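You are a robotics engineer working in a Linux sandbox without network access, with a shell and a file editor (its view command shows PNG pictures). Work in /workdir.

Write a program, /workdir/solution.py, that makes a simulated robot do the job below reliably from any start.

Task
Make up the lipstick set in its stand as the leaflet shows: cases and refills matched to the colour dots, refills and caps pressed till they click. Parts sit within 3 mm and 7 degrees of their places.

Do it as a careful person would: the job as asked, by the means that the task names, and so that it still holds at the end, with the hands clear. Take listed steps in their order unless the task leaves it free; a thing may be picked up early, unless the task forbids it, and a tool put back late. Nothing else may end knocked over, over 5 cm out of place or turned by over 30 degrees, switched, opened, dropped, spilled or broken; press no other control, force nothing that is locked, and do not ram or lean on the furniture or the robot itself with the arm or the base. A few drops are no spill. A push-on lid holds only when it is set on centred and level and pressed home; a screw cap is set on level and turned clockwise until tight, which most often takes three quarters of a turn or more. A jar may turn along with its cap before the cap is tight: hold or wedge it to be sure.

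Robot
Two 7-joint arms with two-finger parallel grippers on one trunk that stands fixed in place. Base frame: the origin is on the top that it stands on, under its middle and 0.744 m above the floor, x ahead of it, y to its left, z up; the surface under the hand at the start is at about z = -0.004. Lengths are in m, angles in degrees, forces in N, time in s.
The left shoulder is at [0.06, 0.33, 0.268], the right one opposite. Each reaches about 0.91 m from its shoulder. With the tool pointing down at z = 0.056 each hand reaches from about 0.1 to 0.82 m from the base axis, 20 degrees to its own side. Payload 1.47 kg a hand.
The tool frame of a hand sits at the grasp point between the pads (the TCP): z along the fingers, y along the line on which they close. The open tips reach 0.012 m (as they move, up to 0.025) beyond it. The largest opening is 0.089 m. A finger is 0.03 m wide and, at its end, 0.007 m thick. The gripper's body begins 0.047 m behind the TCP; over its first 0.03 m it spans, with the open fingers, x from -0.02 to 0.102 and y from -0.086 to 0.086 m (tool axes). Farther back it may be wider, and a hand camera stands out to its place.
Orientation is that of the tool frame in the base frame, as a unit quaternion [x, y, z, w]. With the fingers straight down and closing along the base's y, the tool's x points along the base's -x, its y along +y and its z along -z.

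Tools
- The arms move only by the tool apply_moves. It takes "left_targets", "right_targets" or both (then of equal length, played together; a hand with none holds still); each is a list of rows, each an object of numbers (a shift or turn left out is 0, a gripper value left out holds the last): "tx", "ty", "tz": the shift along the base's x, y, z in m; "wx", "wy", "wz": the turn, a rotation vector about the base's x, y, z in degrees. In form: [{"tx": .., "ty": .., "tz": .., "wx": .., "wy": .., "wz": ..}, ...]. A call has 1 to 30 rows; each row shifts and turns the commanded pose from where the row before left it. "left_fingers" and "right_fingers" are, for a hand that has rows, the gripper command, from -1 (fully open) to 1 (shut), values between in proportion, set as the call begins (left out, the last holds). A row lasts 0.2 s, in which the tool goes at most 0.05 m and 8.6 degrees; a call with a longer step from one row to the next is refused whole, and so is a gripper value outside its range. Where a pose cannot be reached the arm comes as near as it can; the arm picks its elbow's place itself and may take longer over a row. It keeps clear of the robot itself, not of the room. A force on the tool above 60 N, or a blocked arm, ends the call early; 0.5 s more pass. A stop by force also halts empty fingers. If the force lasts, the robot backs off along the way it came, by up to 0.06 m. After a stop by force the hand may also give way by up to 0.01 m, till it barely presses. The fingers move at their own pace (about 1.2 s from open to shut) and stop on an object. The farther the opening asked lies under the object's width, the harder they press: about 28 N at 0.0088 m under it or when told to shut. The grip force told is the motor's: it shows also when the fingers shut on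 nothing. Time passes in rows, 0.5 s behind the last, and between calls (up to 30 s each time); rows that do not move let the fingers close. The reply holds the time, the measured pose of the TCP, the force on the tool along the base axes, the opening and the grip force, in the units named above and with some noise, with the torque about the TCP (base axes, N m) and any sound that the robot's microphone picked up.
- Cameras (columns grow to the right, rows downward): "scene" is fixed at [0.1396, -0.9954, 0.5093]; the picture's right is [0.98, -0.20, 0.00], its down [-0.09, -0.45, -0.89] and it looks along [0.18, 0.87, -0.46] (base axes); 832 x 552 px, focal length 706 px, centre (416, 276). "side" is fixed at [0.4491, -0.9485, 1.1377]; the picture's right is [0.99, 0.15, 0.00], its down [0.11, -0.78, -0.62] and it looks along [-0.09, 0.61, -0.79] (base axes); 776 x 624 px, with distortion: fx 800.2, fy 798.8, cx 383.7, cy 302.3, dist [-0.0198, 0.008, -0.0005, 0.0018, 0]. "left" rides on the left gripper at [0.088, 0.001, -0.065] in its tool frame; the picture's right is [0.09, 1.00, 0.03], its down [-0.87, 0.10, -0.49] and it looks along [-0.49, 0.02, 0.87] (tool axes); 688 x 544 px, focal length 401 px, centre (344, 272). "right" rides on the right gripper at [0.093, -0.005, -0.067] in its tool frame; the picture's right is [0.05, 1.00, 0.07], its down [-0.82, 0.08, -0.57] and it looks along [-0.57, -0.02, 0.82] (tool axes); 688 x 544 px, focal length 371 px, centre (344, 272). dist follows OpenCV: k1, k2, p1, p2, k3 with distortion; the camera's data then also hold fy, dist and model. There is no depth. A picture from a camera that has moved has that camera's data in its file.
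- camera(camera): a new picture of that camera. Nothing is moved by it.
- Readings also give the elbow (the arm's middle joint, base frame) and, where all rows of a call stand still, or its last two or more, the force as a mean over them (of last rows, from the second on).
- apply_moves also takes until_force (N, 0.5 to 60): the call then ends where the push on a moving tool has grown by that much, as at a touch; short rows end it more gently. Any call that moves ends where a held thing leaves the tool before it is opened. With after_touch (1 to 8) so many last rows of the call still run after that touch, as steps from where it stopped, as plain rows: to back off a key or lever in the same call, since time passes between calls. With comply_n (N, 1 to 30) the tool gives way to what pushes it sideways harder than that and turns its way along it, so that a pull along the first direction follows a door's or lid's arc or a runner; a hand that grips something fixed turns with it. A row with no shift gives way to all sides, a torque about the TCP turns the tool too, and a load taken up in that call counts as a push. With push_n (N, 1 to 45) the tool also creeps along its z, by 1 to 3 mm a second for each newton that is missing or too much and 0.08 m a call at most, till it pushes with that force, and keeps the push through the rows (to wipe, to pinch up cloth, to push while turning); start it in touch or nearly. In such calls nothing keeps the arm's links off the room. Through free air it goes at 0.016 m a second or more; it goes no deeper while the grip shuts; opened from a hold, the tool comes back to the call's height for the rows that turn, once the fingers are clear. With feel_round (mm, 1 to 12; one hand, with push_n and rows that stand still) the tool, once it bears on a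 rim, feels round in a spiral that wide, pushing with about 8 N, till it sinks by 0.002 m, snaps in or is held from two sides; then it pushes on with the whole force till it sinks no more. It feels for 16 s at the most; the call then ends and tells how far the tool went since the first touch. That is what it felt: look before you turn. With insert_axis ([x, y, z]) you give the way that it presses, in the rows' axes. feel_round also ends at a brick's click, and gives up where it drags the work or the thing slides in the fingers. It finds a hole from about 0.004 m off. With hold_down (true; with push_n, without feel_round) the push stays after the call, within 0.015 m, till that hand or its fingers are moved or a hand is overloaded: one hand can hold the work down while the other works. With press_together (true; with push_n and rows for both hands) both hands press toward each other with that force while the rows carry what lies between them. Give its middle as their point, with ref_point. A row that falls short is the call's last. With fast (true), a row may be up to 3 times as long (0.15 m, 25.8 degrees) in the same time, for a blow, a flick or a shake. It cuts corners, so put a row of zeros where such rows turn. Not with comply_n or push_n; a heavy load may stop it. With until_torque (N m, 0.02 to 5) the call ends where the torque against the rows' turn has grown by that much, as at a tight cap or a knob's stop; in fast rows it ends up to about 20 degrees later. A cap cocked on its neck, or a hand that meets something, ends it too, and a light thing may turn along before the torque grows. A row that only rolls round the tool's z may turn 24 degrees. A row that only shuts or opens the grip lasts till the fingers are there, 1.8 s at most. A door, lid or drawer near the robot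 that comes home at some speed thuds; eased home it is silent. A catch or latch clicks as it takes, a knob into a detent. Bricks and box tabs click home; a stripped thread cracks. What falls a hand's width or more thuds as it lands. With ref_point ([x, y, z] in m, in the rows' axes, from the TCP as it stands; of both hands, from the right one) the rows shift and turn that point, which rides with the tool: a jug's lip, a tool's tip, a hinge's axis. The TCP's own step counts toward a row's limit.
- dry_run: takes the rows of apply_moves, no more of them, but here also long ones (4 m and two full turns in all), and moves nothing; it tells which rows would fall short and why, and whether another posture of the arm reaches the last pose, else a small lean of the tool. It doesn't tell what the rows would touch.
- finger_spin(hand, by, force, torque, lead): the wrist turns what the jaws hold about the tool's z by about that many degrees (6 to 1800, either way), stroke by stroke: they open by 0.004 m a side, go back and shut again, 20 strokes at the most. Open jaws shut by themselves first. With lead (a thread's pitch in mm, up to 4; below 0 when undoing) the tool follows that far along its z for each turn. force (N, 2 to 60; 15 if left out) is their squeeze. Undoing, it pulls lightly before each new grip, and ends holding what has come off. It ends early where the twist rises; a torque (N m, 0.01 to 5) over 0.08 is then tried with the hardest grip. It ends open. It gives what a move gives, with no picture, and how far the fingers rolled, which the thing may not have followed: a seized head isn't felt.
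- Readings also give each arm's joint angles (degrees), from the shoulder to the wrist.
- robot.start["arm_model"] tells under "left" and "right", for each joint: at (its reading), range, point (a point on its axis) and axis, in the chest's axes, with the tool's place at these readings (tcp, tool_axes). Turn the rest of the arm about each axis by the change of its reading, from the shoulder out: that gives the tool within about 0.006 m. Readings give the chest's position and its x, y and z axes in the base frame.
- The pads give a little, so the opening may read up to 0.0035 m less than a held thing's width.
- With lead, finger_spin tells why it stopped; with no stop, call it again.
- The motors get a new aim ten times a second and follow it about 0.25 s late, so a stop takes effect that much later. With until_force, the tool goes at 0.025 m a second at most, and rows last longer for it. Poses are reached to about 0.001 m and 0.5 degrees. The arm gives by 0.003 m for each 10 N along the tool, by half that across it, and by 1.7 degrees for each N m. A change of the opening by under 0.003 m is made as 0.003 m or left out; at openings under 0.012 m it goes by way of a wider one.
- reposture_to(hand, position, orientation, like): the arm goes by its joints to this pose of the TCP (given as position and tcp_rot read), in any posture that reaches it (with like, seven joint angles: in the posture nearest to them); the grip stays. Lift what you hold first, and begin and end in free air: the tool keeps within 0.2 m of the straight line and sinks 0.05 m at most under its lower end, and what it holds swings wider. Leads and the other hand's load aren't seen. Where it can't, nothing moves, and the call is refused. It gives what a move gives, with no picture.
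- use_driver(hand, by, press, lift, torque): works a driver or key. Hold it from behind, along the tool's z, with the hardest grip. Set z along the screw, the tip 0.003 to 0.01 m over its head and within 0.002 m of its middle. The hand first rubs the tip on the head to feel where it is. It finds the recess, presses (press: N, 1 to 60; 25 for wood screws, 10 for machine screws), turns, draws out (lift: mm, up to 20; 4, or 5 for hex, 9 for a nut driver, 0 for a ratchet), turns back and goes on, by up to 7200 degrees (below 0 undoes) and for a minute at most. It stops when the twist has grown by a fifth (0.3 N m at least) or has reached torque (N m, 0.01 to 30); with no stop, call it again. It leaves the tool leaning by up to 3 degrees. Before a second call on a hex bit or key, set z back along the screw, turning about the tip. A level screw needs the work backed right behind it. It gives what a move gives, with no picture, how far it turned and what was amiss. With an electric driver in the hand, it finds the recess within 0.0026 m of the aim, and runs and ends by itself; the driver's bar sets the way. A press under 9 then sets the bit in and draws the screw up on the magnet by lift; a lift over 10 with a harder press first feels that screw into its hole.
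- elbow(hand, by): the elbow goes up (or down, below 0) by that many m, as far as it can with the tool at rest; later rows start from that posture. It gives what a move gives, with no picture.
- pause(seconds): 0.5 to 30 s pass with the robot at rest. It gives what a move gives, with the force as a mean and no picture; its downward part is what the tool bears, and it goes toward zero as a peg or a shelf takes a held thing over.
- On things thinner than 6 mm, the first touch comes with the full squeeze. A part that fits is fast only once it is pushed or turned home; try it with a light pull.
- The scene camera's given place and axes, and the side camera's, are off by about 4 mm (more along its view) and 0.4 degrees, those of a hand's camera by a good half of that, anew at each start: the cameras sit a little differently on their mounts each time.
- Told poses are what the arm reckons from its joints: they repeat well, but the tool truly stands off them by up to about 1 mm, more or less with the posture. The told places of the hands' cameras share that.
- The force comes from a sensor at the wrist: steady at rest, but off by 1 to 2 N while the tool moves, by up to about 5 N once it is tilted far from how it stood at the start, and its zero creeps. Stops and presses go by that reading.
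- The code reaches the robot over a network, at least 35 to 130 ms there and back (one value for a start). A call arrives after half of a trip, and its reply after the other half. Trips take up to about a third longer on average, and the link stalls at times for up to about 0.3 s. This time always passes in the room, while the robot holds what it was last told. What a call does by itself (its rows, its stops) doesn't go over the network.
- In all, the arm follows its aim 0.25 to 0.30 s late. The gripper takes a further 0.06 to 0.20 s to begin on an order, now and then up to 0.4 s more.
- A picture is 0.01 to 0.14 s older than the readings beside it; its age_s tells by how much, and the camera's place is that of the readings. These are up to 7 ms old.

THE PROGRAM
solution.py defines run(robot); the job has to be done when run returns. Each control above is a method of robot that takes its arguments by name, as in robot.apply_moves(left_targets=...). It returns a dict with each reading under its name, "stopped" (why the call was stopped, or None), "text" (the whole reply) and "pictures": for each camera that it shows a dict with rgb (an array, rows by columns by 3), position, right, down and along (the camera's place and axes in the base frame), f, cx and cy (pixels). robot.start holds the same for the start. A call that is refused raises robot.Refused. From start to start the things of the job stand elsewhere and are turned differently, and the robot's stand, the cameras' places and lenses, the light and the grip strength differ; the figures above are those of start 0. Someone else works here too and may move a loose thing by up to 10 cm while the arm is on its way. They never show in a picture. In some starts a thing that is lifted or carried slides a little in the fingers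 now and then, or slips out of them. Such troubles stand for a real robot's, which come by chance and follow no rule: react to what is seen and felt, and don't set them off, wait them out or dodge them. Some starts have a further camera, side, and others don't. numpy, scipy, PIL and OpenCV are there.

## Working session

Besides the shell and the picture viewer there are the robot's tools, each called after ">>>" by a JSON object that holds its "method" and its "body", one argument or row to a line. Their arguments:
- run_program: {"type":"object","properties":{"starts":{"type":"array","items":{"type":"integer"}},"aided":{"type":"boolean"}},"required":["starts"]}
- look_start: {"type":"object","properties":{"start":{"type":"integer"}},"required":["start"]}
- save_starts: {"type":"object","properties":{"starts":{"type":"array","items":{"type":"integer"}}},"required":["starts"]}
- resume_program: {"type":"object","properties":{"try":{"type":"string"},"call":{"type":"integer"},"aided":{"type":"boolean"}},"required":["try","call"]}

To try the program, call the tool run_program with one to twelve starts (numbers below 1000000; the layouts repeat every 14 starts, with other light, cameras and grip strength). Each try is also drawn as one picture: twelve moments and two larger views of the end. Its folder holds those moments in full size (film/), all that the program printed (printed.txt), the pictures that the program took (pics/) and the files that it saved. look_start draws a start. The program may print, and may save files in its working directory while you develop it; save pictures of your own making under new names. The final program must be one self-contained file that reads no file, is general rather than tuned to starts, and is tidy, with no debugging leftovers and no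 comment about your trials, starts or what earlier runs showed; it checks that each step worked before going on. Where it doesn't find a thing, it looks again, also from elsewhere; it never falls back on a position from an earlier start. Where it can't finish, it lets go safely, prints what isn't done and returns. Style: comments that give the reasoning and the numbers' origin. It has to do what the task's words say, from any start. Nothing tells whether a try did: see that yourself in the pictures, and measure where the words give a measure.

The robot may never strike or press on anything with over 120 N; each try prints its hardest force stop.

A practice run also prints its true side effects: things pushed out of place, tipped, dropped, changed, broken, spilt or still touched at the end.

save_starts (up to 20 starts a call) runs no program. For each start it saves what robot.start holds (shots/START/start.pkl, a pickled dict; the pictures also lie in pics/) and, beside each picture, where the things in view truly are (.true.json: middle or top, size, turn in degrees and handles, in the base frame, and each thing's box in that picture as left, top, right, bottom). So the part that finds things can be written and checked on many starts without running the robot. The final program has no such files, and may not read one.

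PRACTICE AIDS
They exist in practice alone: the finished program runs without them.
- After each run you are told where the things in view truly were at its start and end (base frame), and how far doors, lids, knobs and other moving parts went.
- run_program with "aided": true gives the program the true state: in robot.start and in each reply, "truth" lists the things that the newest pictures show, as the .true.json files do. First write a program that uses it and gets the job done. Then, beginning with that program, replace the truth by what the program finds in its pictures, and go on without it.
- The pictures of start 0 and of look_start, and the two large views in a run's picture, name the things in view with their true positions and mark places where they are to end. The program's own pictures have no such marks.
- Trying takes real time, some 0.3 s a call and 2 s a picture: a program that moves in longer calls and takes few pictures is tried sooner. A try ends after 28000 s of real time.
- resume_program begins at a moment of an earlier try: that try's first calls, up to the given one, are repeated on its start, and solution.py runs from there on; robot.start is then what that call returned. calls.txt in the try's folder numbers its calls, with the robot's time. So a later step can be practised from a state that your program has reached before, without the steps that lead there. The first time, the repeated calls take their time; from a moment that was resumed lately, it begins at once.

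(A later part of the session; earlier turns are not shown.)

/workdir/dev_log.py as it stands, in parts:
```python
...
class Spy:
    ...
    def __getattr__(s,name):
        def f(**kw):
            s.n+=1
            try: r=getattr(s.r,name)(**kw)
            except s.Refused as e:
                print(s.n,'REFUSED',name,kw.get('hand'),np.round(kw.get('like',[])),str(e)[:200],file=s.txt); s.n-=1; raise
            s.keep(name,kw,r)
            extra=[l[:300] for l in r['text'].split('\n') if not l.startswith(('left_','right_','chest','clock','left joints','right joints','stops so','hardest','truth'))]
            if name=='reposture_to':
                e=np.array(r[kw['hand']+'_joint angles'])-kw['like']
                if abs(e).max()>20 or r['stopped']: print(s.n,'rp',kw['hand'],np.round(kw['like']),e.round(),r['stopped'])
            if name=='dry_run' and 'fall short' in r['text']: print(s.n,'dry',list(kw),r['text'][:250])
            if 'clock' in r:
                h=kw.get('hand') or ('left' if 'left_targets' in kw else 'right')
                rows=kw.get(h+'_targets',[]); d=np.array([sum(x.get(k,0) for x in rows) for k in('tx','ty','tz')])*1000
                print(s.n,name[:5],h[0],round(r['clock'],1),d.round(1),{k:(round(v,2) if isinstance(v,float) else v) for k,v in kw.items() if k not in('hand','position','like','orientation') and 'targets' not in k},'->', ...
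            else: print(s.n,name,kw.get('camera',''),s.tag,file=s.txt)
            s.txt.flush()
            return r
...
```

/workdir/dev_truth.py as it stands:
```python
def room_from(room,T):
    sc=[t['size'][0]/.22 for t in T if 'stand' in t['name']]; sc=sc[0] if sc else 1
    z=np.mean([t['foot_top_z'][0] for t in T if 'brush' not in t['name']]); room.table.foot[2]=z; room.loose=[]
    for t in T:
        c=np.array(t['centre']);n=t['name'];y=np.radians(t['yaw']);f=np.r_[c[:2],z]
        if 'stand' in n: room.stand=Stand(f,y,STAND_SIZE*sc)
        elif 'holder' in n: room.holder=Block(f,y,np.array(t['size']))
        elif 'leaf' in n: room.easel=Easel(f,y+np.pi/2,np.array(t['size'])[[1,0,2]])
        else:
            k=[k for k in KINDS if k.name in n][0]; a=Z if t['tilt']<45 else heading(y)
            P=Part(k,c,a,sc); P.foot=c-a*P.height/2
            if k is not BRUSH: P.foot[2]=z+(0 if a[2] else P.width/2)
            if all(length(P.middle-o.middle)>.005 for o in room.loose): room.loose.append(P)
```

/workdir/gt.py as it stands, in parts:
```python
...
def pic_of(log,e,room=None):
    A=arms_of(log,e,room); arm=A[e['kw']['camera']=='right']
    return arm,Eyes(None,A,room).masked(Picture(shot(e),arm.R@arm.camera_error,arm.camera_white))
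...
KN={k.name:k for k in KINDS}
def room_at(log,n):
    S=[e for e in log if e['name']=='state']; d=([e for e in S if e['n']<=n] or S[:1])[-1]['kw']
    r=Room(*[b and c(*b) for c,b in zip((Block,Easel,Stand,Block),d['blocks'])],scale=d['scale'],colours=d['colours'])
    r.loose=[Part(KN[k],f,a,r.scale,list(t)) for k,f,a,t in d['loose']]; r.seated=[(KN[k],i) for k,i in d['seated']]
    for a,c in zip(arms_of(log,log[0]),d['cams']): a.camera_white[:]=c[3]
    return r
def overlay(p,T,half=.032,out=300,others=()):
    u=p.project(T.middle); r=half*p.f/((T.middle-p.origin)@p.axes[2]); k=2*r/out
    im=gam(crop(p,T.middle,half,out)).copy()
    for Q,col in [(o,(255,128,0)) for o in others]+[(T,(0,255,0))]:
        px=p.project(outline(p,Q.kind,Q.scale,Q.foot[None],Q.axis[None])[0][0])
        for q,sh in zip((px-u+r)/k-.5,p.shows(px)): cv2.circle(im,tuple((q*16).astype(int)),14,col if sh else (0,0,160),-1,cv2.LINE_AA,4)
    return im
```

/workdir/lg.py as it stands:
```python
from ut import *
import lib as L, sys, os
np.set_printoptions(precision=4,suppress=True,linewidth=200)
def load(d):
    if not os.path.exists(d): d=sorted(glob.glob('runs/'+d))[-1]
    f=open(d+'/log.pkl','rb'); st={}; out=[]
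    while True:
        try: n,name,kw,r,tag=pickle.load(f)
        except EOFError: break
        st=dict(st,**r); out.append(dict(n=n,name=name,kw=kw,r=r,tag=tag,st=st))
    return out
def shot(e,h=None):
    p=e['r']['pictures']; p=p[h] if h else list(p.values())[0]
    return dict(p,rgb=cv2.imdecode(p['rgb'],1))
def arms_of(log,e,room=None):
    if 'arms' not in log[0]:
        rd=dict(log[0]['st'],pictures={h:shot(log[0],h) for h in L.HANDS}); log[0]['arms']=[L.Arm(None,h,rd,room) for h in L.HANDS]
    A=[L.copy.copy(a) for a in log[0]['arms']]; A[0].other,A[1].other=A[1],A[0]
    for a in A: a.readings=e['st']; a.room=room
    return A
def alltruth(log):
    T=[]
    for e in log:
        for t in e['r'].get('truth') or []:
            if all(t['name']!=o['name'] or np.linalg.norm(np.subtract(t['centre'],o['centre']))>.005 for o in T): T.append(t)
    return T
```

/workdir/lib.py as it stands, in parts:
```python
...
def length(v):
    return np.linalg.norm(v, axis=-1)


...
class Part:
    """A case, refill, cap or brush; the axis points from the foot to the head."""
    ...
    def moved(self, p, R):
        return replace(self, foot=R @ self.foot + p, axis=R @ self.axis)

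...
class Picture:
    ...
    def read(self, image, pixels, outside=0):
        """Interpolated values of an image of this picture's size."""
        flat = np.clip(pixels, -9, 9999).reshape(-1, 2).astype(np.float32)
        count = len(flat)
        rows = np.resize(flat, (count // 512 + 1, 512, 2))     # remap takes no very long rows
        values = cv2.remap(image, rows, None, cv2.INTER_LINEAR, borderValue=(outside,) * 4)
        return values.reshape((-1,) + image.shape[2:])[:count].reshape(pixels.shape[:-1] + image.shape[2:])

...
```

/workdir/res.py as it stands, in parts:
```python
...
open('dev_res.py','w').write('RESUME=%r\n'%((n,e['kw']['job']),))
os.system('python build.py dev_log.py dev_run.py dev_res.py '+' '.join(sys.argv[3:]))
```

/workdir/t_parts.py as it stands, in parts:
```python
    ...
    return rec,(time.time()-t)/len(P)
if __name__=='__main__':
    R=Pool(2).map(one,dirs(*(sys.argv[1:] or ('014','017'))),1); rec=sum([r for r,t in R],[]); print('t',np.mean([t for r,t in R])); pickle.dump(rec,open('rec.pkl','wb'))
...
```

```bash
cd /workdir && sed -i "s/'left_fingers'/f/; s/'right_fingers'/f/; s/'until_force'/uf/" runs/024_start3/log.txt; grep -v repos runs/024_start3/log.txt | sed -n 24,175p | cut -c1-200; grep -c REFUSED runs/024_start3/log.txt
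```

```text
43 apply l 84.5 [-0.   0.5 65.2] {} -> [220.6 389.6 102.4] F [-0.1, 0.0, -0.5] w 0.0192 
[33-43] take case [0.2206 0.3888 0.0103] left 1s
STATE 43 deliver
STATE 43 insert
49 dry_run  insert
50 camera left insert
  held case 1 change [ 0.2 -0.   1.1] 0.1 err(tool) [ 0.5 -0.3  1.7] -0.3
51 apply l 95.1 [-0.7 -0.1  0. ] {} -> [245.4 124.3 109.8] F [-0.4, 0.0, -0.1] w 0.0192 
52 apply l 97.3 [ -0.    0.1 -38.4] {uf: 5.0} -> [245.2 124.3  71.6] F [-0.4, -0.2, -0.4] w 0.0192 
53 apply l 98.7 [ 0.1  0.2 -6.2] {uf: 4.0} -> [245.4 124.6  64.7] F [-0.3, -0.1, -0.3] w 0.0192 
54 apply l 101.7 [ -0.1  -0.1 -23.3] {uf: 4.0} -> [246.  124.6  45.5] F [-0.4, -0.3, 0.5] w 0.0192 ["stopped in row 12 (left hand): the force on the tool changed by as much as was asked; the commanded
[54-54] sink left True 0s
55 apply l 103.1 [0 0 0] {f: 0.34} -> [245.1 124.3  45.5] F [-0.3, -0.1, 0.3] w 0.0293 
56 apply l 104.9 [ 0.   0.  64.6] {} -> [244.8 124.9 110.5] F [0.0, 0.0, -0.1] w 0.0293 
[44-56] insert left None 1s
STATE 56 choose
57 apply l 106.5 [0 0 0] {f: 0.2} -> [244.7 124.9 110.4] F [-0.1, -0.3, 0.0] w 0.0352 
59 dry_run  take
60 camera left take
61 apply l 110.5 [ 0.7 -0.5  0.2] {} -> [416.6 422.7 100.7] F [0.0, -0.2, -0.2] w 0.0352 
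62 apply l 113.4 [  0.5   0.8 -58.5] {uf: 5.0} -> [417.  424.5  42.3] F [-0.1, -0.4, -0.2] w 0.0352 
63 apply l 114.8 [ 0.1 -0.9 -6.1] {uf: 4.0} -> [416.2 423.7  36.2] F [-0.3, -0.2, 0.0] w 0.0352 
64 apply l 116.4 [0 0 0] {f: 1.0} -> [416.7 423.7  36.3] F [-0.1, -0.3, 0.0] w 0.0195 
65 apply l 118.2 [ 0.4 -0.1 64.9] {} -> [417.4 423.5 101.2] F [-0.2, -0.1, -0.4] w 0.0195 
[57-65] take case [0.4171 0.4236 0.0103] left 1s
STATE 65 deliver
STATE 65 insert
68 dry_run  insert
69 camera left insert
  held case 1 change [-0.2 -0.1  0.7] -0.5 err(tool) [ 0.  -0.3  1.3] -0.3
70 apply l 122.6 [ 1.  -1.1  0. ] {} -> [273.1 155.5 110.4] F [-0.4, 0.0, -0.3] w 0.0195 
71 apply l 124.8 [  0.1   0.1 -38.7] {uf: 5.0} -> [273.2 156.1  71.9] F [-0.3, -0.1, -0.3] w 0.0195 
72 apply l 126.3 [-0.  -0.5 -6.2] {uf: 4.0} -> [273.2 155.   65.5] F [-0.3, -0.5, -0.2] w 0.0195 
73 apply l 129.3 [ -0.    0.6 -23.8] {uf: 4.0} -> [273.4 156.3  45.6] F [-0.3, -0.2, 0.5] w 0.0195 ["stopped in row 12 (left hand): the force on the tool changed by as much as was asked; the commanded
[73-73] sink left True 0s
74 apply l 130.5 [0 0 0] {f: 0.34} -> [273.4 156.4  45.5] F [-0.1, -0.1, -0.2] w 0.0295 
75 apply l 132.3 [ 0.  0. 65.] {} -> [272.8 156.3 110.4] F [-0.1, -0.1, -0.2] w 0.0295 
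[66-75] insert left None 0s
STATE 75 choose
76 apply l 134.3 [0 0 0] {f: 0.2} -> [272.9 156.2 110.3] F [0.0, -0.2, -0.1] w 0.0355 
78 dry_run  take
79 camera left take
80 apply l 139.6 [2.6 0.9 0.3] {} -> [314.1 546.8 101.9] F [-0.1, -0.1, 0.0] w 0.0355 
81 apply l 142.6 [ -0.2  -0.8 -59.7] {uf: 5.0} -> [313.8 545.5  41.4] F [-0.3, -0.2, 0.0] w 0.0355 
82 apply l 143.9 [ 0.1  0.5 -5.2] {uf: 4.0} -> [313.9 545.6  36.4] F [0.0, -0.2, -0.1] w 0.0355 
83 apply l 145.5 [0 0 0] {f: 1.0} -> [313.9 545.6  36.4] F [0.2, -0.3, 0.3] w 0.0195 
84 apply l 147.3 [-0.   0.4 64.8] {} -> [313.7 546.3 101. ] F [0.1, 0.0, 0.0] w 0.0195 
[76-84] take case [0.3139 0.546  0.0103] left 1s
STATE 84 deliver
STATE 84 insert
87 dry_run  insert
88 camera left insert
  held case 1 change [-0.1 -0.2  0.9] -0.2 err(tool) [-0.8  0.   1.6] -0.1
89 apply l 155.9 [ 1.  -0.1  0. ] {} -> [327.7 219.9 110.6] F [0.0, -0.1, -0.2] w 0.0195 
90 apply l 158.1 [ -0.2  -0.2 -37.5] {uf: 5.0} -> [327.8 219.7  72.8] F [0.0, -0.1, -0.2] w 0.0195 
91 apply l 159.3 [-0.3 -0.  -5.7] {uf: 4.0} -> [327.8 219.7  67.5] F [0.1, 0.1, -0.1] w 0.0195 
92 apply l 162.7 [ -0.3  -0.  -24.5] {uf: 4.0} -> [328.1 219.3  45.9] F [0.2, 0.1, 0.2] w 0.0195 ["stopped in row 13 (left hand): the force on the tool changed by as much as was asked; the commanded p
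[92-92] sink left True 0s
93 apply l 164.1 [0 0 0] {f: 0.34} -> [328.  219.3  45.8] F [0.0, 0.0, 0.0] w 0.0295 
94 apply l 165.9 [ 0.   0.  64.6] {} -> [327.  219.7 111. ] F [0.0, -0.2, 0.1] w 0.0295 
[85-94] insert left None 0s
STATE 94 choose
95 apply l 167.5 [0 0 0] {f: 0.2} -> [327.2 219.7 110.9] F [0.1, -0.1, -0.1] w 0.0355 
97 dry_run  take
98 camera left take
99 apply l 171.1 [-1.3  0.8  0.3] {} -> [392.4 581.6 101.6] F [0.3, 0.2, -0.4] w 0.0355 
100 apply l 174.9 [ -0.1   0.2 -59.4] {uf: 5.0} -> [390.5 583.2  41.7] F [0.0, -0.1, -0.1] w 0.0355 
101 apply l 176.1 [ 1.8 -1.4 -5.5] {uf: 4.0} -> [392.8 581.2  36.1] F [-0.2, -0.3, 0.0] w 0.0355 
102 apply l 177.7 [0 0 0] {f: 1.0} -> [392.8 581.3  36.1] F [-0.1, 0.0, 0.2] w 0.0192 
103 apply l 179.4 [-0.5  0.5 65.1] {} -> [392.2 581.9 100.9] F [0.2, -0.1, -0.5] w 0.0187 
[95-103] take case [0.3923 0.5818 0.0103] left 1s
STATE 103 deliver
STATE 103 insert
106 dry_run  insert
107 camera left insert
  held case 1 change [ 0.3 -0.1  1.2] 0.2 err(tool) [-0.4  0.1  1.8] -0.2
108 apply l 184.9 [-0.5  0.5  0. ] {} -> [300.6 186.8 110.2] F [0.1, -0.3, -0.3] w 0.0187 
109 apply l 187.2 [ -0.4   0.4 -37.3] {uf: 5.0} -> [300.3 188.   72.5] F [0.0, -0.1, -0.2] w 0.0187 
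110 apply l 188.4 [-0.2 -0.7 -5.6] {uf: 4.0} -> [299.1 187.4  67.1] F [0.2, -0.1, -0.2] w 0.0187 
111 apply l 191.7 [  1.   -0.1 -24.3] {uf: 4.0} -> [301.2 187.3  45.9] F [0.1, -0.1, 0.7] w 0.0187 ["stopped in row 13 (left hand): the force on the tool changed by as much as was asked; the commanded
[111-111] sink left True 0s
112 apply l 193.1 [0 0 0] {f: 0.34} -> [301.2 187.4  45.9] F [-0.1, 0.0, -0.1] w 0.0293 
113 apply l 194.9 [ 0.   0.  64.3] {} -> [300.5 187.5 110. ] F [0.0, -0.1, -0.2] w 0.0293 
[104-113] insert left None 0s
STATE 113 choose
114 apply r 197.0 [0 0 0] {f: 0.36} -> [ 50.9  80.4 417.7] F [-1.5, -2.7, 1.5] w 0.0288 
118 dry_run  take
119 camera right take
120 apply r 206.6 [-0.9  0.6  0.7] {} -> [165.  154.6  83.6] F [0.1, -0.2, 0.2] w 0.0288 
121 apply r 209.8 [  0.6  -0.2 -60. ] {uf: 5.0} -> [165.7 155.   23.6] F [0.1, -0.3, 0.2] w 0.0288 
122 apply r 211.2 [-0.1 -0.6 -6. ] {uf: 4.0} -> [165.6 153.6  17.3] F [0.2, 0.0, 0.2] w 0.0288 
123 apply r 212.8 [0 0 0] {f: 1.0} -> [165.6 153.6  17.4] F [0.4, 0.1, 0.4] w 0.0125 
124 apply r 214.6 [ 0.   0.8 65.2] {} -> [165.2 154.2  83. ] F [0.1, -0.3, 0.2] w 0.0125 
[114-124] take refill [ 0.1458  0.1649 -0.0031] right 2s
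STATE 124 deliver
129 dry_run  hand_over
130 camera left hand_over
131 camera right hand_over
  held refill 2 change [0.  0.  0.3] -0.3 err(tool) [-0.   0.2  0.7] -0.7
132 apply l 227.1 [ 1.   0.9 -1.4] {} -> [278.6  40.1 191.8] F [0.1, 0.1, -0.2] w 0.0293 
133 apply l 229.1 [  7.5 -22.4 -23.3] {uf: 5.0} -> [286.4  18.  169. ] F [0.1, 0.4, 0.0] w 0.0293 
134 apply l 230.5 [ 1.1 -4.4 -4.7] {uf: 4.0} -> [287.5  13.7 164.2] F [0.1, 0.2, -0.1] w 0.0293 
135 apply l 232.1 [0 0 0] {f: 1.0} -> [287.5  13.7 164.2] F [-0.4, -0.3, -0.1] w 0.0125 
136 apply r 233.4 [0 0 0] {f: 0.36} -> [305.  -34.2 144. ] F [-2.3, -1.9, 1.9] w 0.028 
137 apply l 234.8 [-9.7 26.7 27.9] {} -> [278.2  40.7 192. ] F [0.1, 0.0, -0.4] w 0.0125 
[125-137] hand_over right True 1s
STATE 137 insert
140 dry_run  insert
141 camera left insert
  held refill 1 change [-6.1 -0.1  8.3] 2.2 err(tool) [-6.1  0.2  8. ] -1.3
142 apply l 239.3 [-5.8  3.9  0. ] {} -> [239.  128.1 134.8] F [-0.1, -0.2, 0.0] w 0.0125 
143 apply l 241.1 [ -0.2   0.6 -28.7] {uf: 5.0} -> [239.  129.  106.1] F [0.0, 0.0, 0.0] w 0.0125 
144 apply l 242.3 [-0.2 -0.2 -6. ] {uf: 4.0} -> [239.3 128.6 100.3] F [0.0, 0.1, -0.1] w 0.0125 
145 apply l 244.5 [ -0.5   0.2 -27.3] {uf: 4.0} -> [239.3 129.1  89.6] F [-0.3, -0.1, 0.5] w 0.0125 ["stopped in row 8 (left hand): the force on the tool changed by as much as was asked; the commanded
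146 apply l 261.5 [0 0 0] {'feel_round': 4, 'push_n': 9, 'insert_axis': [0, 0, -1]} -> [240.6 129.4  89. ] F [-0.5, -0.9, 7.9] w 0.0125 ['the left tool went since the first touch: [0.0009, 0.0006, -0.
147 apply l 262.5 [  0.   0. -16.] {uf: 4.0} -> [240.  130.4  89.2] F [-0.2, 0.1, 1.9] w 0.0125 ["stopped in row 2 (left hand): the force on the tool changed by as much as was asked; the commanded pos
[145-147] sink left False 0s
148 apply l 264.3 [ 0.  0. 46.] {} -> [239.5 130.9 135.4] F [0.0, 0.1, -0.3] w 0.0125 
[138-148] insert left EXC 0s
STATE 148 deliver
STATE 148 insert
150 dry_run  insert
151 camera left insert
  held refill 1 change [-0.3  0.1  0.3] -0.1 err(tool) [-6.1  0.2  8.3] 0.9
152 apply l 266.6 [5.1 0.  0. ] {} -> [243.7 129.3 142.6] F [-0.2, -0.2, -0.2] w 0.0125 
153 apply l 268.8 [ -0.1   0.2 -35.6] {uf: 5.0} -> [243.5 129.4 107.3] F [0.0, -0.2, 0.1] w 0.0125 
154 apply l 270.2 [ 0.1  0.1 -6.3] {uf: 4.0} -> [243.6 129.3 100.5] F [0.2, -0.2, -0.1] w 0.0125 
155 apply l 272.4 [  0.    0.2 -26.7] {uf: 4.0} -> [244.  129.   89.2] F [-0.3, -0.2, 0.7] w 0.0125 ["stopped in row 8 (left hand): the force on the tool changed by as much as was asked; the commanded
156 apply l 289.6 [0 0 0] {'feel_round': 4, 'push_n': 9, 'insert_axis': [0, 0, -1]} -> [245.2 129.   88.4] F [-1.2, -0.2, 8.4] w 0.0125 ['the left tool went since the first touch: [0.0013, -0.0002, -0
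157 apply l 290.8 [  0.    0.  -14.6] {uf: 4.0} -> [244.9 128.8  88.6] F [-0.2, -0.1, 1.6] w 0.0125 ["stopped in row 3 (left hand): the force on the tool changed by as much as was asked; the commanded
[155-157] sink left False 0s
158 apply l 292.8 [ 0.   0.  54.5] {} -> [244.2 129.6 143. ] F [-0.1, -0.1, 0.0] w 0.0125 
[149-158] insert left EXC 1s
STATE 158 deliver
STATE 158 insert
160 dry_run  insert
161 camera left insert
  held refill 1 change [-0.9  0.2  0.5] -0.9 err(tool) [-6.6  0.3  9.2] 2.3
162 apply l 295.0 [ 5.9 -2.5  0. ] {} -> [249.2 127.5 143.1] F [-0.3, 0.0, -0.1] w 0.0125 
163 apply l 297.2 [  0.1   0.4 -36. ] {uf: 5.0} -> [249.1 128.1 107.2] F [-0.1, -0.1, -0.1] w 0.0125 
164 apply l 298.6 [ 0.2 -0.1 -6.1] {uf: 4.0} -> [249.2 128.1 101.6] F [0.1, 0.1, -0.2] w 0.0125 
165 apply l 300.8 [  0.1  -0.1 -27.7] {uf: 4.0} -> [249.3 128.   88.7] F [0.4, 0.2, 0.7] w 0.0125 ["stopped in row 8 (left hand): the force on the tool changed by as much as was asked; the commanded p
166 apply l 318.0 [0 0 0] {'feel_round': 4, 'push_n': 9, 'insert_axis': [0, 0, -1]} -> [250.8 127.8  88.3] F [-0.4, 0.8, 8.2] w 0.0125 ['the left tool went since the first touch: [0.0014, -0.0002, -0.
167 apply l 319.2 [  0.    0.  -14.4] {uf: 4.0} -> [250.7 128.1  88.3] F [-0.1, 0.2, 1.0] w 0.0125 ["stopped in row 3 (left hand): the force on the tool changed by as much as was asked; the commanded 
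[165-167] sink left False 0s
168 apply l 321.2 [ 0.   0.  55.3] {} -> [250.  128.4 143.6] F [0.0, 0.1, 0.1] w 0.0125 
[159-168] insert left EXC 1s
STATE 168 deliver
STATE 168 insert
170 dry_run  insert
171 camera left insert
  held refill 1 change [-1.3  0.  -0.1] -1.1 err(tool) [-6.8  0.2  9.8] 1.7
11
```

View /workdir/runs/024_start3/film.png

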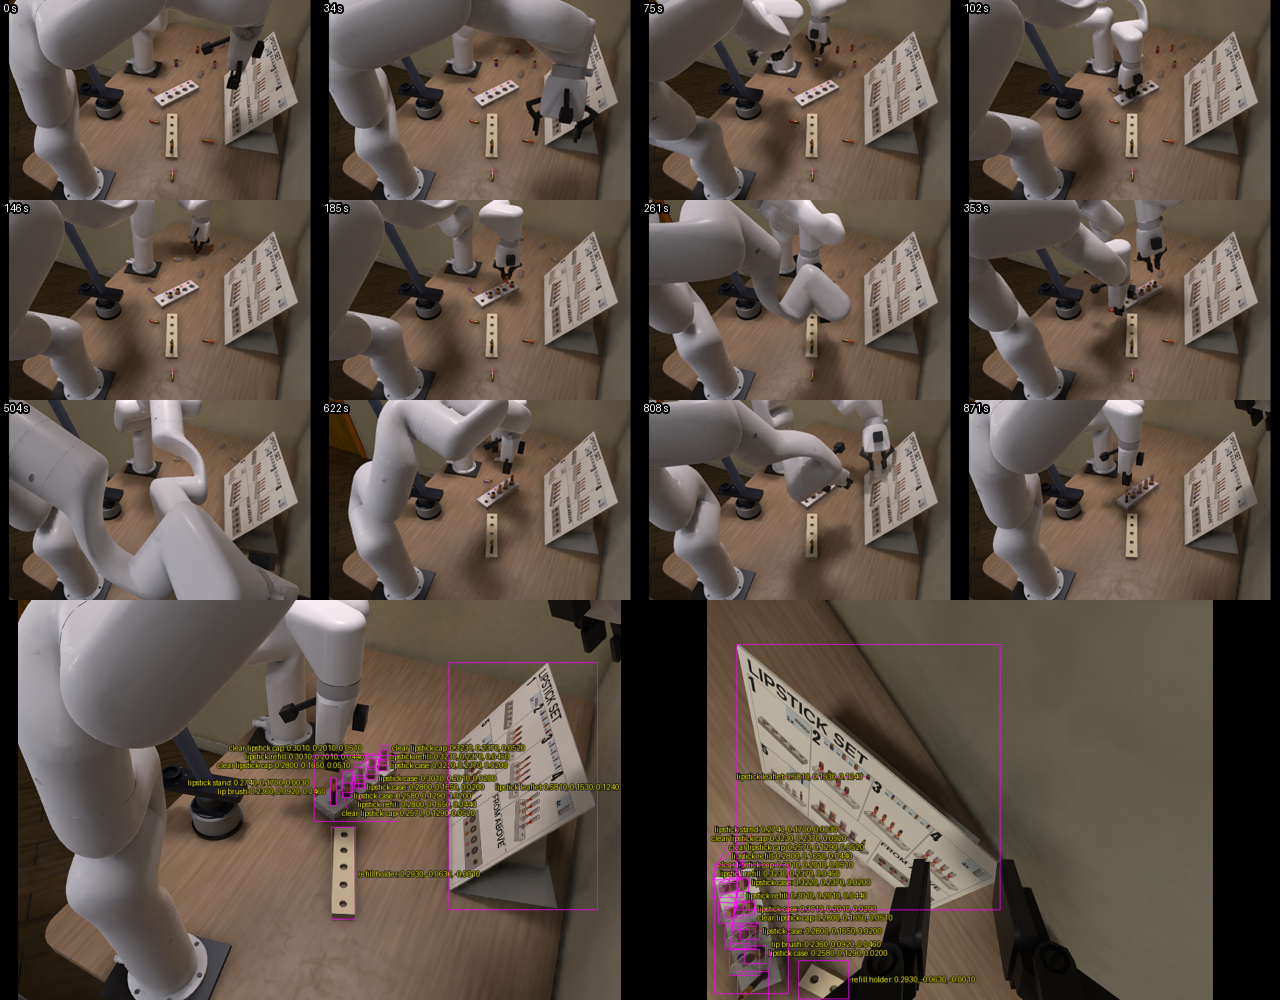

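```bash
cd /workdir && python - <<'E'
s=open('dev_log.py').read()
s=s.replace("extra=[l[:300] for l in","extra=[('stop' if 'as much as was asked' in l else l[:260]) for l in").replace("{k:(round(v,2) if isinstance(v,float) else v) for k,v in kw.items() if k not in('hand','position','like','orientation') and 'targets' not in k}","' '.join(f'{k.split(chr(95))[-1][:3]}={v:.2g}' for k,v in kw.items() if k not in('hand','position','like','orientation','insert_axis') and 'targets' not in k)")
open('dev_log.py','w').write(s)
E
grep held runs/024_start3/log.txt | tail -n +9; grep -E "press|sink|heard|feel" runs/024_start3/log.txt | tail -n +11| cut -c1-330
cat > v_held.py <<'E'
from gt import *
def helds(d):
    log=load(d); room=room_at(log,0)
    for i,e in enumerate(log):
        if e['name']=='held':
            k,sc,f0,a0,f1,a1,p,R,n=e['kw']
            cams=[c for c in log[:i] if c['name']=='camera'][-n:]
            T=[t for t in cams[-1]['r'].get('truth') or [] if k in t['name'] and 'holder' not in t['name']]
            P0,P1=Part(KN[k],f0,a0,sc),Part(KN[k],f1,a1,sc)
            t=min(T,key=lambda t:length(P0.moved(p,R).middle-t['centre'])) if T else None
            yield e['n'],[pic_of(log,c,room)[1] for c in cams],P0,P1,p,R,t
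if __name__=='__main__':
    ims=[]
    for n,pcs,P0,P1,p,R,t in helds(sys.argv[1]):
        if len(sys.argv)<3 or str(n) in sys.argv[2:]:
            for pc in pcs: ims.append(cv2.putText(overlay(pc,P1.moved(p,R),others=[P0.moved(p,R)]),str(n),(3,14),0,.5,(255,255,255)))
    ims+=[ims[0]*0]*(-len(ims)%4)
    cv2.imwrite('o.png',np.vstack([np.hstack(ims[i:i+4]) for i in range(0,len(ims),4)]))
E
grep -B1 held runs/024_start3/log.txt | grep camera | cut -d' ' -f1 | tr '\n' ' '
```

```text
  held refill 1 change [-1.3  0.  -0.1] -1.1 err(tool) [-6.8  0.2  9.8] 1.7
  held refill 2 change [ 0.8 -0.   0.1] -1.2 err(tool) [ 1.5 -0.2  1.4] -1.0
  held refill 1 change [-4.5 -0.2  4.7] 0.4 err(tool) [-2.9 -0.2  4.6] 0.4
221 apply l 405.1 [0 0 0] {'feel_round': 4, 'push_n': 9, 'insert_axis': [0, 0, -1]} -> [336.8 223.4  80.7] F [-0.2, 0.1, 0.9] w 0.012 ['the left tool went since the first touch: [-0.0013, -0.0015, -0.0094]', 'stopped in row 3 (left hand): it sank and bears again, or is held from two sides; the commanded pose is now the measured one']
  held refill 2 change [ 0.5 -0.1  0.5] -5.3 err(tool) [ 0.1 -0.1 -0.9] 5.2
  held refill 1 change [ 0.2  0.2 -0.8] 1.3 err(tool) [ 0.7  0.4 -1.2] 3.9
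272 apply l 477.2 [0 0 0] {'feel_round': 4, 'push_n': 9, 'insert_axis': [0, 0, -1]} -> [301.1 199.   72.2] F [-0.3, 0.3, 1.7] w 0.0125 ['the left tool went since the first touch: [-0.0015, 0.0025, -0.0169]', 'stopped in row 3 (left hand): it sank and bears again, or is held from two sides; the commanded pose is now the measured one']
  held refill 2 change [ 0.6 -0.  -0.4] 0.8 err(tool) [ 1.1 -0.2  1.1] -1.1
  held refill 1 change [-1.1 -0.1  0.3] -1.1 err(tool) [-1.9  0.2  1.4] -0.0
  held cap 2 change [-0.8 -0.  -1.4] 0.5 err(tool) [0.6 0.1 1.2] 1.3
  held cap 1 change [-2.1 -0.1  2.3] -1.0 err(tool) [-1.2 -0.3  2.4] -0.2
  held cap 2 change [0.3 0.  0.9] 0.7 err(tool) [0.7 0.2 1.7] 0.8
  held cap 1 change [-3.4  0.2  2.4] -1.6 err(tool) [-1.7 -0.1  2.5] -0.4
410 apply r 678.4 [0 0 0] {'feel_round': 4, 'push_n': 9, 'insert_axis': [0, 0, -1]} -> [321.  237.7  79.5] F [0.1, -0.3, 1.2] w 0.0213 ['the right tool went since the first touch: [-0.0045, -0.0011, -0.0099]', 'stopped in row 3 (right hand): it sank and bears again, or is held from two sides; the commanded pose is now the measured one']
  held cap 2 change [0.7 0.1 0.3] 0.2 err(tool) [ 0.6 -0.7  1.5] 0.4
  held cap 1 change [-3.2  0.2  3.3] -0.7 err(tool) [-1.5 -0.1  3.4] 0.0
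460 apply r 753.3 [0 0 0] {'feel_round': 4, 'push_n': 9, 'insert_axis': [0, 0, -1]} -> [280.4 165.   77.9] F [0.1, -0.2, 0.7] w 0.0213 ['the right tool went since the first touch: [0.0029, -0.0024, -0.0112]', 'stopped in row 3 (right hand): it sank and bears again, or is held from two sides; the commanded pose is now the measured one']
  held cap 2 change [ 0.6 -0.1 -0.4] -1.3 err(tool) [ 2.1 -0.5 -0.3] 1.3
  held cap 1 change [-0.   0.2  0.3] 0.5 err(tool) [-0.7  0.2  1.8] 0.5
  held brush 1 change [-1.7 -0.4  0.3] -1.0 err(tool) [ 0.2 -0.8  1.6] -0.1
[175-175] sink left True 0s
[176-185] press left False 0s
221 apply l 405.1 [0 0 0] {'feel_round': 4, 'push_n': 9, 'insert_axis': [0, 0, -1]} -> [336.8 223.4  80.7] F [-0.2, 0.1, 0.9] w 0.012 ['the left tool went since the first touch: [-0.0013, -0.0015, -0.0094]', 'stopped in row 3 (left hand): it sank and bears again, or is held from two sides; the commanded pose is now the measured 
[220-222] sink left True 0s
[223-235] press left False 0s
272 apply l 477.2 [0 0 0] {'feel_round': 4, 'push_n': 9, 'insert_axis': [0, 0, -1]} -> [301.1 199.   72.2] F [-0.3, 0.3, 1.7] w 0.0125 ['the left tool went since the first touch: [-0.0015, 0.0025, -0.0169]', 'stopped in row 3 (left hand): it sank and bears again, or is held from two sides; the commanded pose is now the measured 
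[271-272] sink left True 0s
278 apply l 483.4 [-1.1  0.4 -2. ] {} -> [300.  199.2  70.4] F [0.8, 0.7, 21.1] w 0.0125 ['heard: snap']
[273-279] press left True 0s
[315-315] sink right True 0s
321 apply r 543.6 [-0.6 -1.1 -2.8] {} -> [279.6 163.3  70.4] F [0.6, 0.6, 22.0] w 0.0125 ['heard: snap']
[316-322] press right True 0s
[359-359] sink right True 0s
370 apply r 609.1 [-0.4 -0.9 -3.1] {} -> [301.3 199.2  73.4] F [1.0, 0.4, 37.9] w 0.0208 ['heard: snap']
[360-371] press right True 0s
410 apply r 678.4 [0 0 0] {'feel_round': 4, 'push_n': 9, 'insert_axis': [0, 0, -1]} -> [321.  237.7  79.5] F [0.1, -0.3, 1.2] w 0.0213 ['the right tool went since the first touch: [-0.0045, -0.0011, -0.0099]', 'stopped in row 3 (right hand): it sank and bears again, or is held from two sides; the commanded pose is now the measur
[409-410] sink right True 0s
[411-420] press right False 0s
460 apply r 753.3 [0 0 0] {'feel_round': 4, 'push_n': 9, 'insert_axis': [0, 0, -1]} -> [280.4 165.   77.9] F [0.1, -0.2, 0.7] w 0.0213 ['the right tool went since the first touch: [0.0029, -0.0024, -0.0112]', 'stopped in row 3 (right hand): it sank and bears again, or is held from two sides; the commanded pose is now the measure
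[459-460] sink right True 0s
[461-470] press right False 0s
[507-507] sink right True 0s
[508-518] press right False 0s
[538-538] sink left True 0s
50 69 88 107 131 141 151 161 171 203 216 254 267 299 311 343 355 393 405 442 455 491 503 534 
```

```bash
cd /workdir && python v_held.py 024_start3 50 131 141 216 254 267 355 405 455 534; for r in 222,236 359,371 410,420 507,518 538,538; do awk -v r=$r 'BEGIN{split(r,a,",")} $1>=a[1]&&$1<=a[2]&&$2=="apply"' runs/024_start3/log.txt | cut -c1-125 | sed 's/apply . [0-9.]* //; s/{} //'; done
```

```text
222 [ 0.   0.  -7.6] {uf: 4.0} -> [337.7 223.3  80.6] F [0.8, -0.3, 0.8] w 0.012 ["stopped in row 3 (left hand)
223 [-1.   0.4 -2. ] -> [337.3 223.7  80.5] F [0.2, -0.6, 4.3] w 0.012 
224 [-0.8  0.2 -2. ] -> [337.3 223.   80.2] F [0.4, -0.7, 8.2] w 0.012 
225 [-0.8  0.5 -2. ] -> [337.7 223.2  80.1] F [-0.3, -0.5, 12.9] w 0.012 
226 [-1.   0.4 -2. ] -> [337.5 223.5  80.1] F [0.2, -1.1, 14.6] w 0.012 
227 [-0.9  0.3 -2. ] -> [337.5 223.4  79.8] F [1.2, 0.2, 18.2] w 0.012 
228 [-0.9  0.3 -2. ] -> [337.8 223.5  79.6] F [0.1, -0.7, 22.7] w 0.012 
229 [-1.1  0.3 -2. ] -> [337.7 223.4  79.3] F [1.5, 1.1, 26.1] w 0.012 
230 [-1.   0.3 -2. ] -> [337.6 223.2  78.3] F [2.6, 0.5, 27.7] w 0.012 
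231 [-1.   0.4 -2. ] -> [337.6 223.2  77.8] F [0.9, -1.1, 31.6] w 0.012 
232 [-1.   0.4 -2. ] -> [337.8 223.1  77.1] F [1.7, 0.1, 33.2] w 0.012 
233 [-1.1  0.5 -2. ] -> [337.5 223.2  76.7] F [3.0, -0.9, 35.5] w 0.012 
234 [-0.9  0.4 -2. ] -> [337.4 223.3  75.7] F [3.2, 0.8, 38.8] w 0.012 
235 [11.6 -4.2 19.5] -> [336.4 223.9  76.3] F [-0.1, 1.1, 1.3] w 0.012 
236 [0 0 0] {f: 0.49} -> [336.4 223.9  76.2] F [0.0, 0.1, 0.2] w 0.022 
359 [ -0.3   0.3 -20.9] {uf: 4.0} -> [301.4 199.6  78.3] F [0.6, -0.3, 1.2] w 0.0208 ["stopped in row 11 (right
360 [-0.5 -1.2 -3.1] -> [300.9 199.2  78.2] F [0.7, -0.2, 4.8] w 0.0208 
361 [-0.2 -1.  -3.1] -> [301.2 199.2  78.1] F [0.3, -0.3, 8.5] w 0.0208 
362 [-0.4 -1.  -3.1] -> [301.4 199.3  78. ] F [0.5, -0.3, 12.7] w 0.0208 
363 [-0.5 -1.  -3.1] -> [301.3 199.3  77.9] F [0.4, -0.6, 16.5] w 0.0208 
364 [-0.4 -1.  -3.1] -> [301.3 199.5  77.9] F [1.0, 0.5, 18.6] w 0.0208 
365 [-0.4 -1.1 -3.1] -> [301.5 199.5  77.7] F [0.0, -0.3, 22.9] w 0.0208 
366 [-0.5 -1.1 -3.1] -> [301.4 199.5  77.6] F [0.0, -0.7, 26.9] w 0.0208 
367 [-0.5 -1.1 -3.1] -> [301.6 199.7  77.3] F [0.8, -0.1, 30.5] w 0.0208 
368 [-0.6 -1.2 -3.1] -> [301.5 199.2  74.5] F [1.0, 0.8, 30.0] w 0.0208 
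369 [-0.5 -1.  -3.1] -> [301.2 199.1  74.4] F [1.1, 1.1, 34.1] w 0.0208 
370 [-0.4 -0.9 -3.1] -> [301.3 199.2  73.4] F [1.0, 0.4, 37.9] w 0.0208 ['heard: snap']
371 [ 5.  11.9 29.1] -> [300.9 198.4  74.5] F [0.6, 0.0, -0.2] w 0.0208 
410 [0 0 0] {'feel_round': 4, 'push_n': 9, 'insert_axis': [0, 0, -1]} -> [321.  237.7  79.5] F [0.1, -0.3, 1.2]
411 [-0.5 -1.2 -3.4] -> [320.9 237.3  79.4] F [0.3, 0.0, 4.2] w 0.0213 
412 [-0.4 -1.  -3.4] -> [321.3 237.7  79.2] F [-0.3, -0.3, 9.5] w 0.0213 
413 [-0.6 -1.2 -3.4] -> [321.4 237.7  79.1] F [-0.1, -0.4, 12.8] w 0.0213 
414 [-0.7 -1.2 -3.4] -> [321.2 237.6  79. ] F [0.1, -0.5, 16.5] w 0.0213 
415 [-0.6 -1.2 -3.4] -> [321.1 237.7  78.8] F [0.6, -0.6, 21.3] w 0.0213 
416 [-0.5 -1.2 -3.4] -> [321.  237.7  78.8] F [0.4, -0.9, 24.8] w 0.0213 
417 [-0.5 -1.2 -3.4] -> [321.1 237.8  78.7] F [0.8, 0.8, 27.9] w 0.0213 
418 [-0.5 -1.3 -3.4] -> [320.9 237.9  77.6] F [0.7, 0.5, 31.2] w 0.0213 
419 [-0.4 -1.3 -3.4] -> [320.5 236.8  74.2] F [0.8, 1.3, 30.6] w 0.0213 
420 [ 4.9 10.9 25.1] -> [321.  237.3  75. ] F [0.0, -0.2, 1.7] w 0.0213 
507 [ -0.3   0.5 -20.4] {uf: 4.0} -> [257.8 128.8  76.7] F [0.5, 0.0, 0.6] w 0.0213 ["stopped in row 10 (right 
508 [-0.5 -1.1 -2.7] -> [257.8 128.   76.5] F [0.5, -0.1, 5.0] w 0.0213 
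509 [-0.5 -0.7 -2.7] -> [257.4 128.4  76.4] F [0.1, -0.2, 8.3] w 0.0213 
510 [-0.3 -0.9 -2.7] -> [257.5 128.3  76.3] F [0.0, -0.6, 13.0] w 0.0213 
511 [-0.4 -0.9 -2.7] -> [257.5 128.7  76.2] F [0.5, -1.1, 16.3] w 0.0213 
512 [-0.4 -1.1 -2.7] -> [257.8 128.9  76.1] F [0.2, -1.2, 21.1] w 0.0213 
513 [-0.5 -1.2 -2.7] -> [257.6 128.7  76. ] F [0.6, 0.1, 23.0] w 0.0213 
514 [-0.4 -1.1 -2.7] -> [257.8 128.8  75.9] F [0.1, -0.6, 28.0] w 0.0213 
515 [-0.5 -1.1 -2.7] -> [257.6 129.1  75.7] F [0.3, 0.0, 30.7] w 0.0213 
516 [-0.4 -1.3 -2.7] -> [257.6 128.4  73.8] F [1.3, 0.6, 30.8] w 0.0213 
517 [-0.4 -0.9 -2.7] -> [257.3 127.7  71.3] F [1.0, 1.1, 31.0] w 0.0213 
518 [ 4.3 10.5 21.3] -> [257.6 128.3  72. ] F [0.5, 0.0, 0.7] w 0.0213 
538 [ -0.3  -0.2 -23.8] {uf: 4.0} -> [235.9  91.6  64.7] F [-0.3, 0.0, -0.4] w 0.0112 ["stopped in row 12 (left
```

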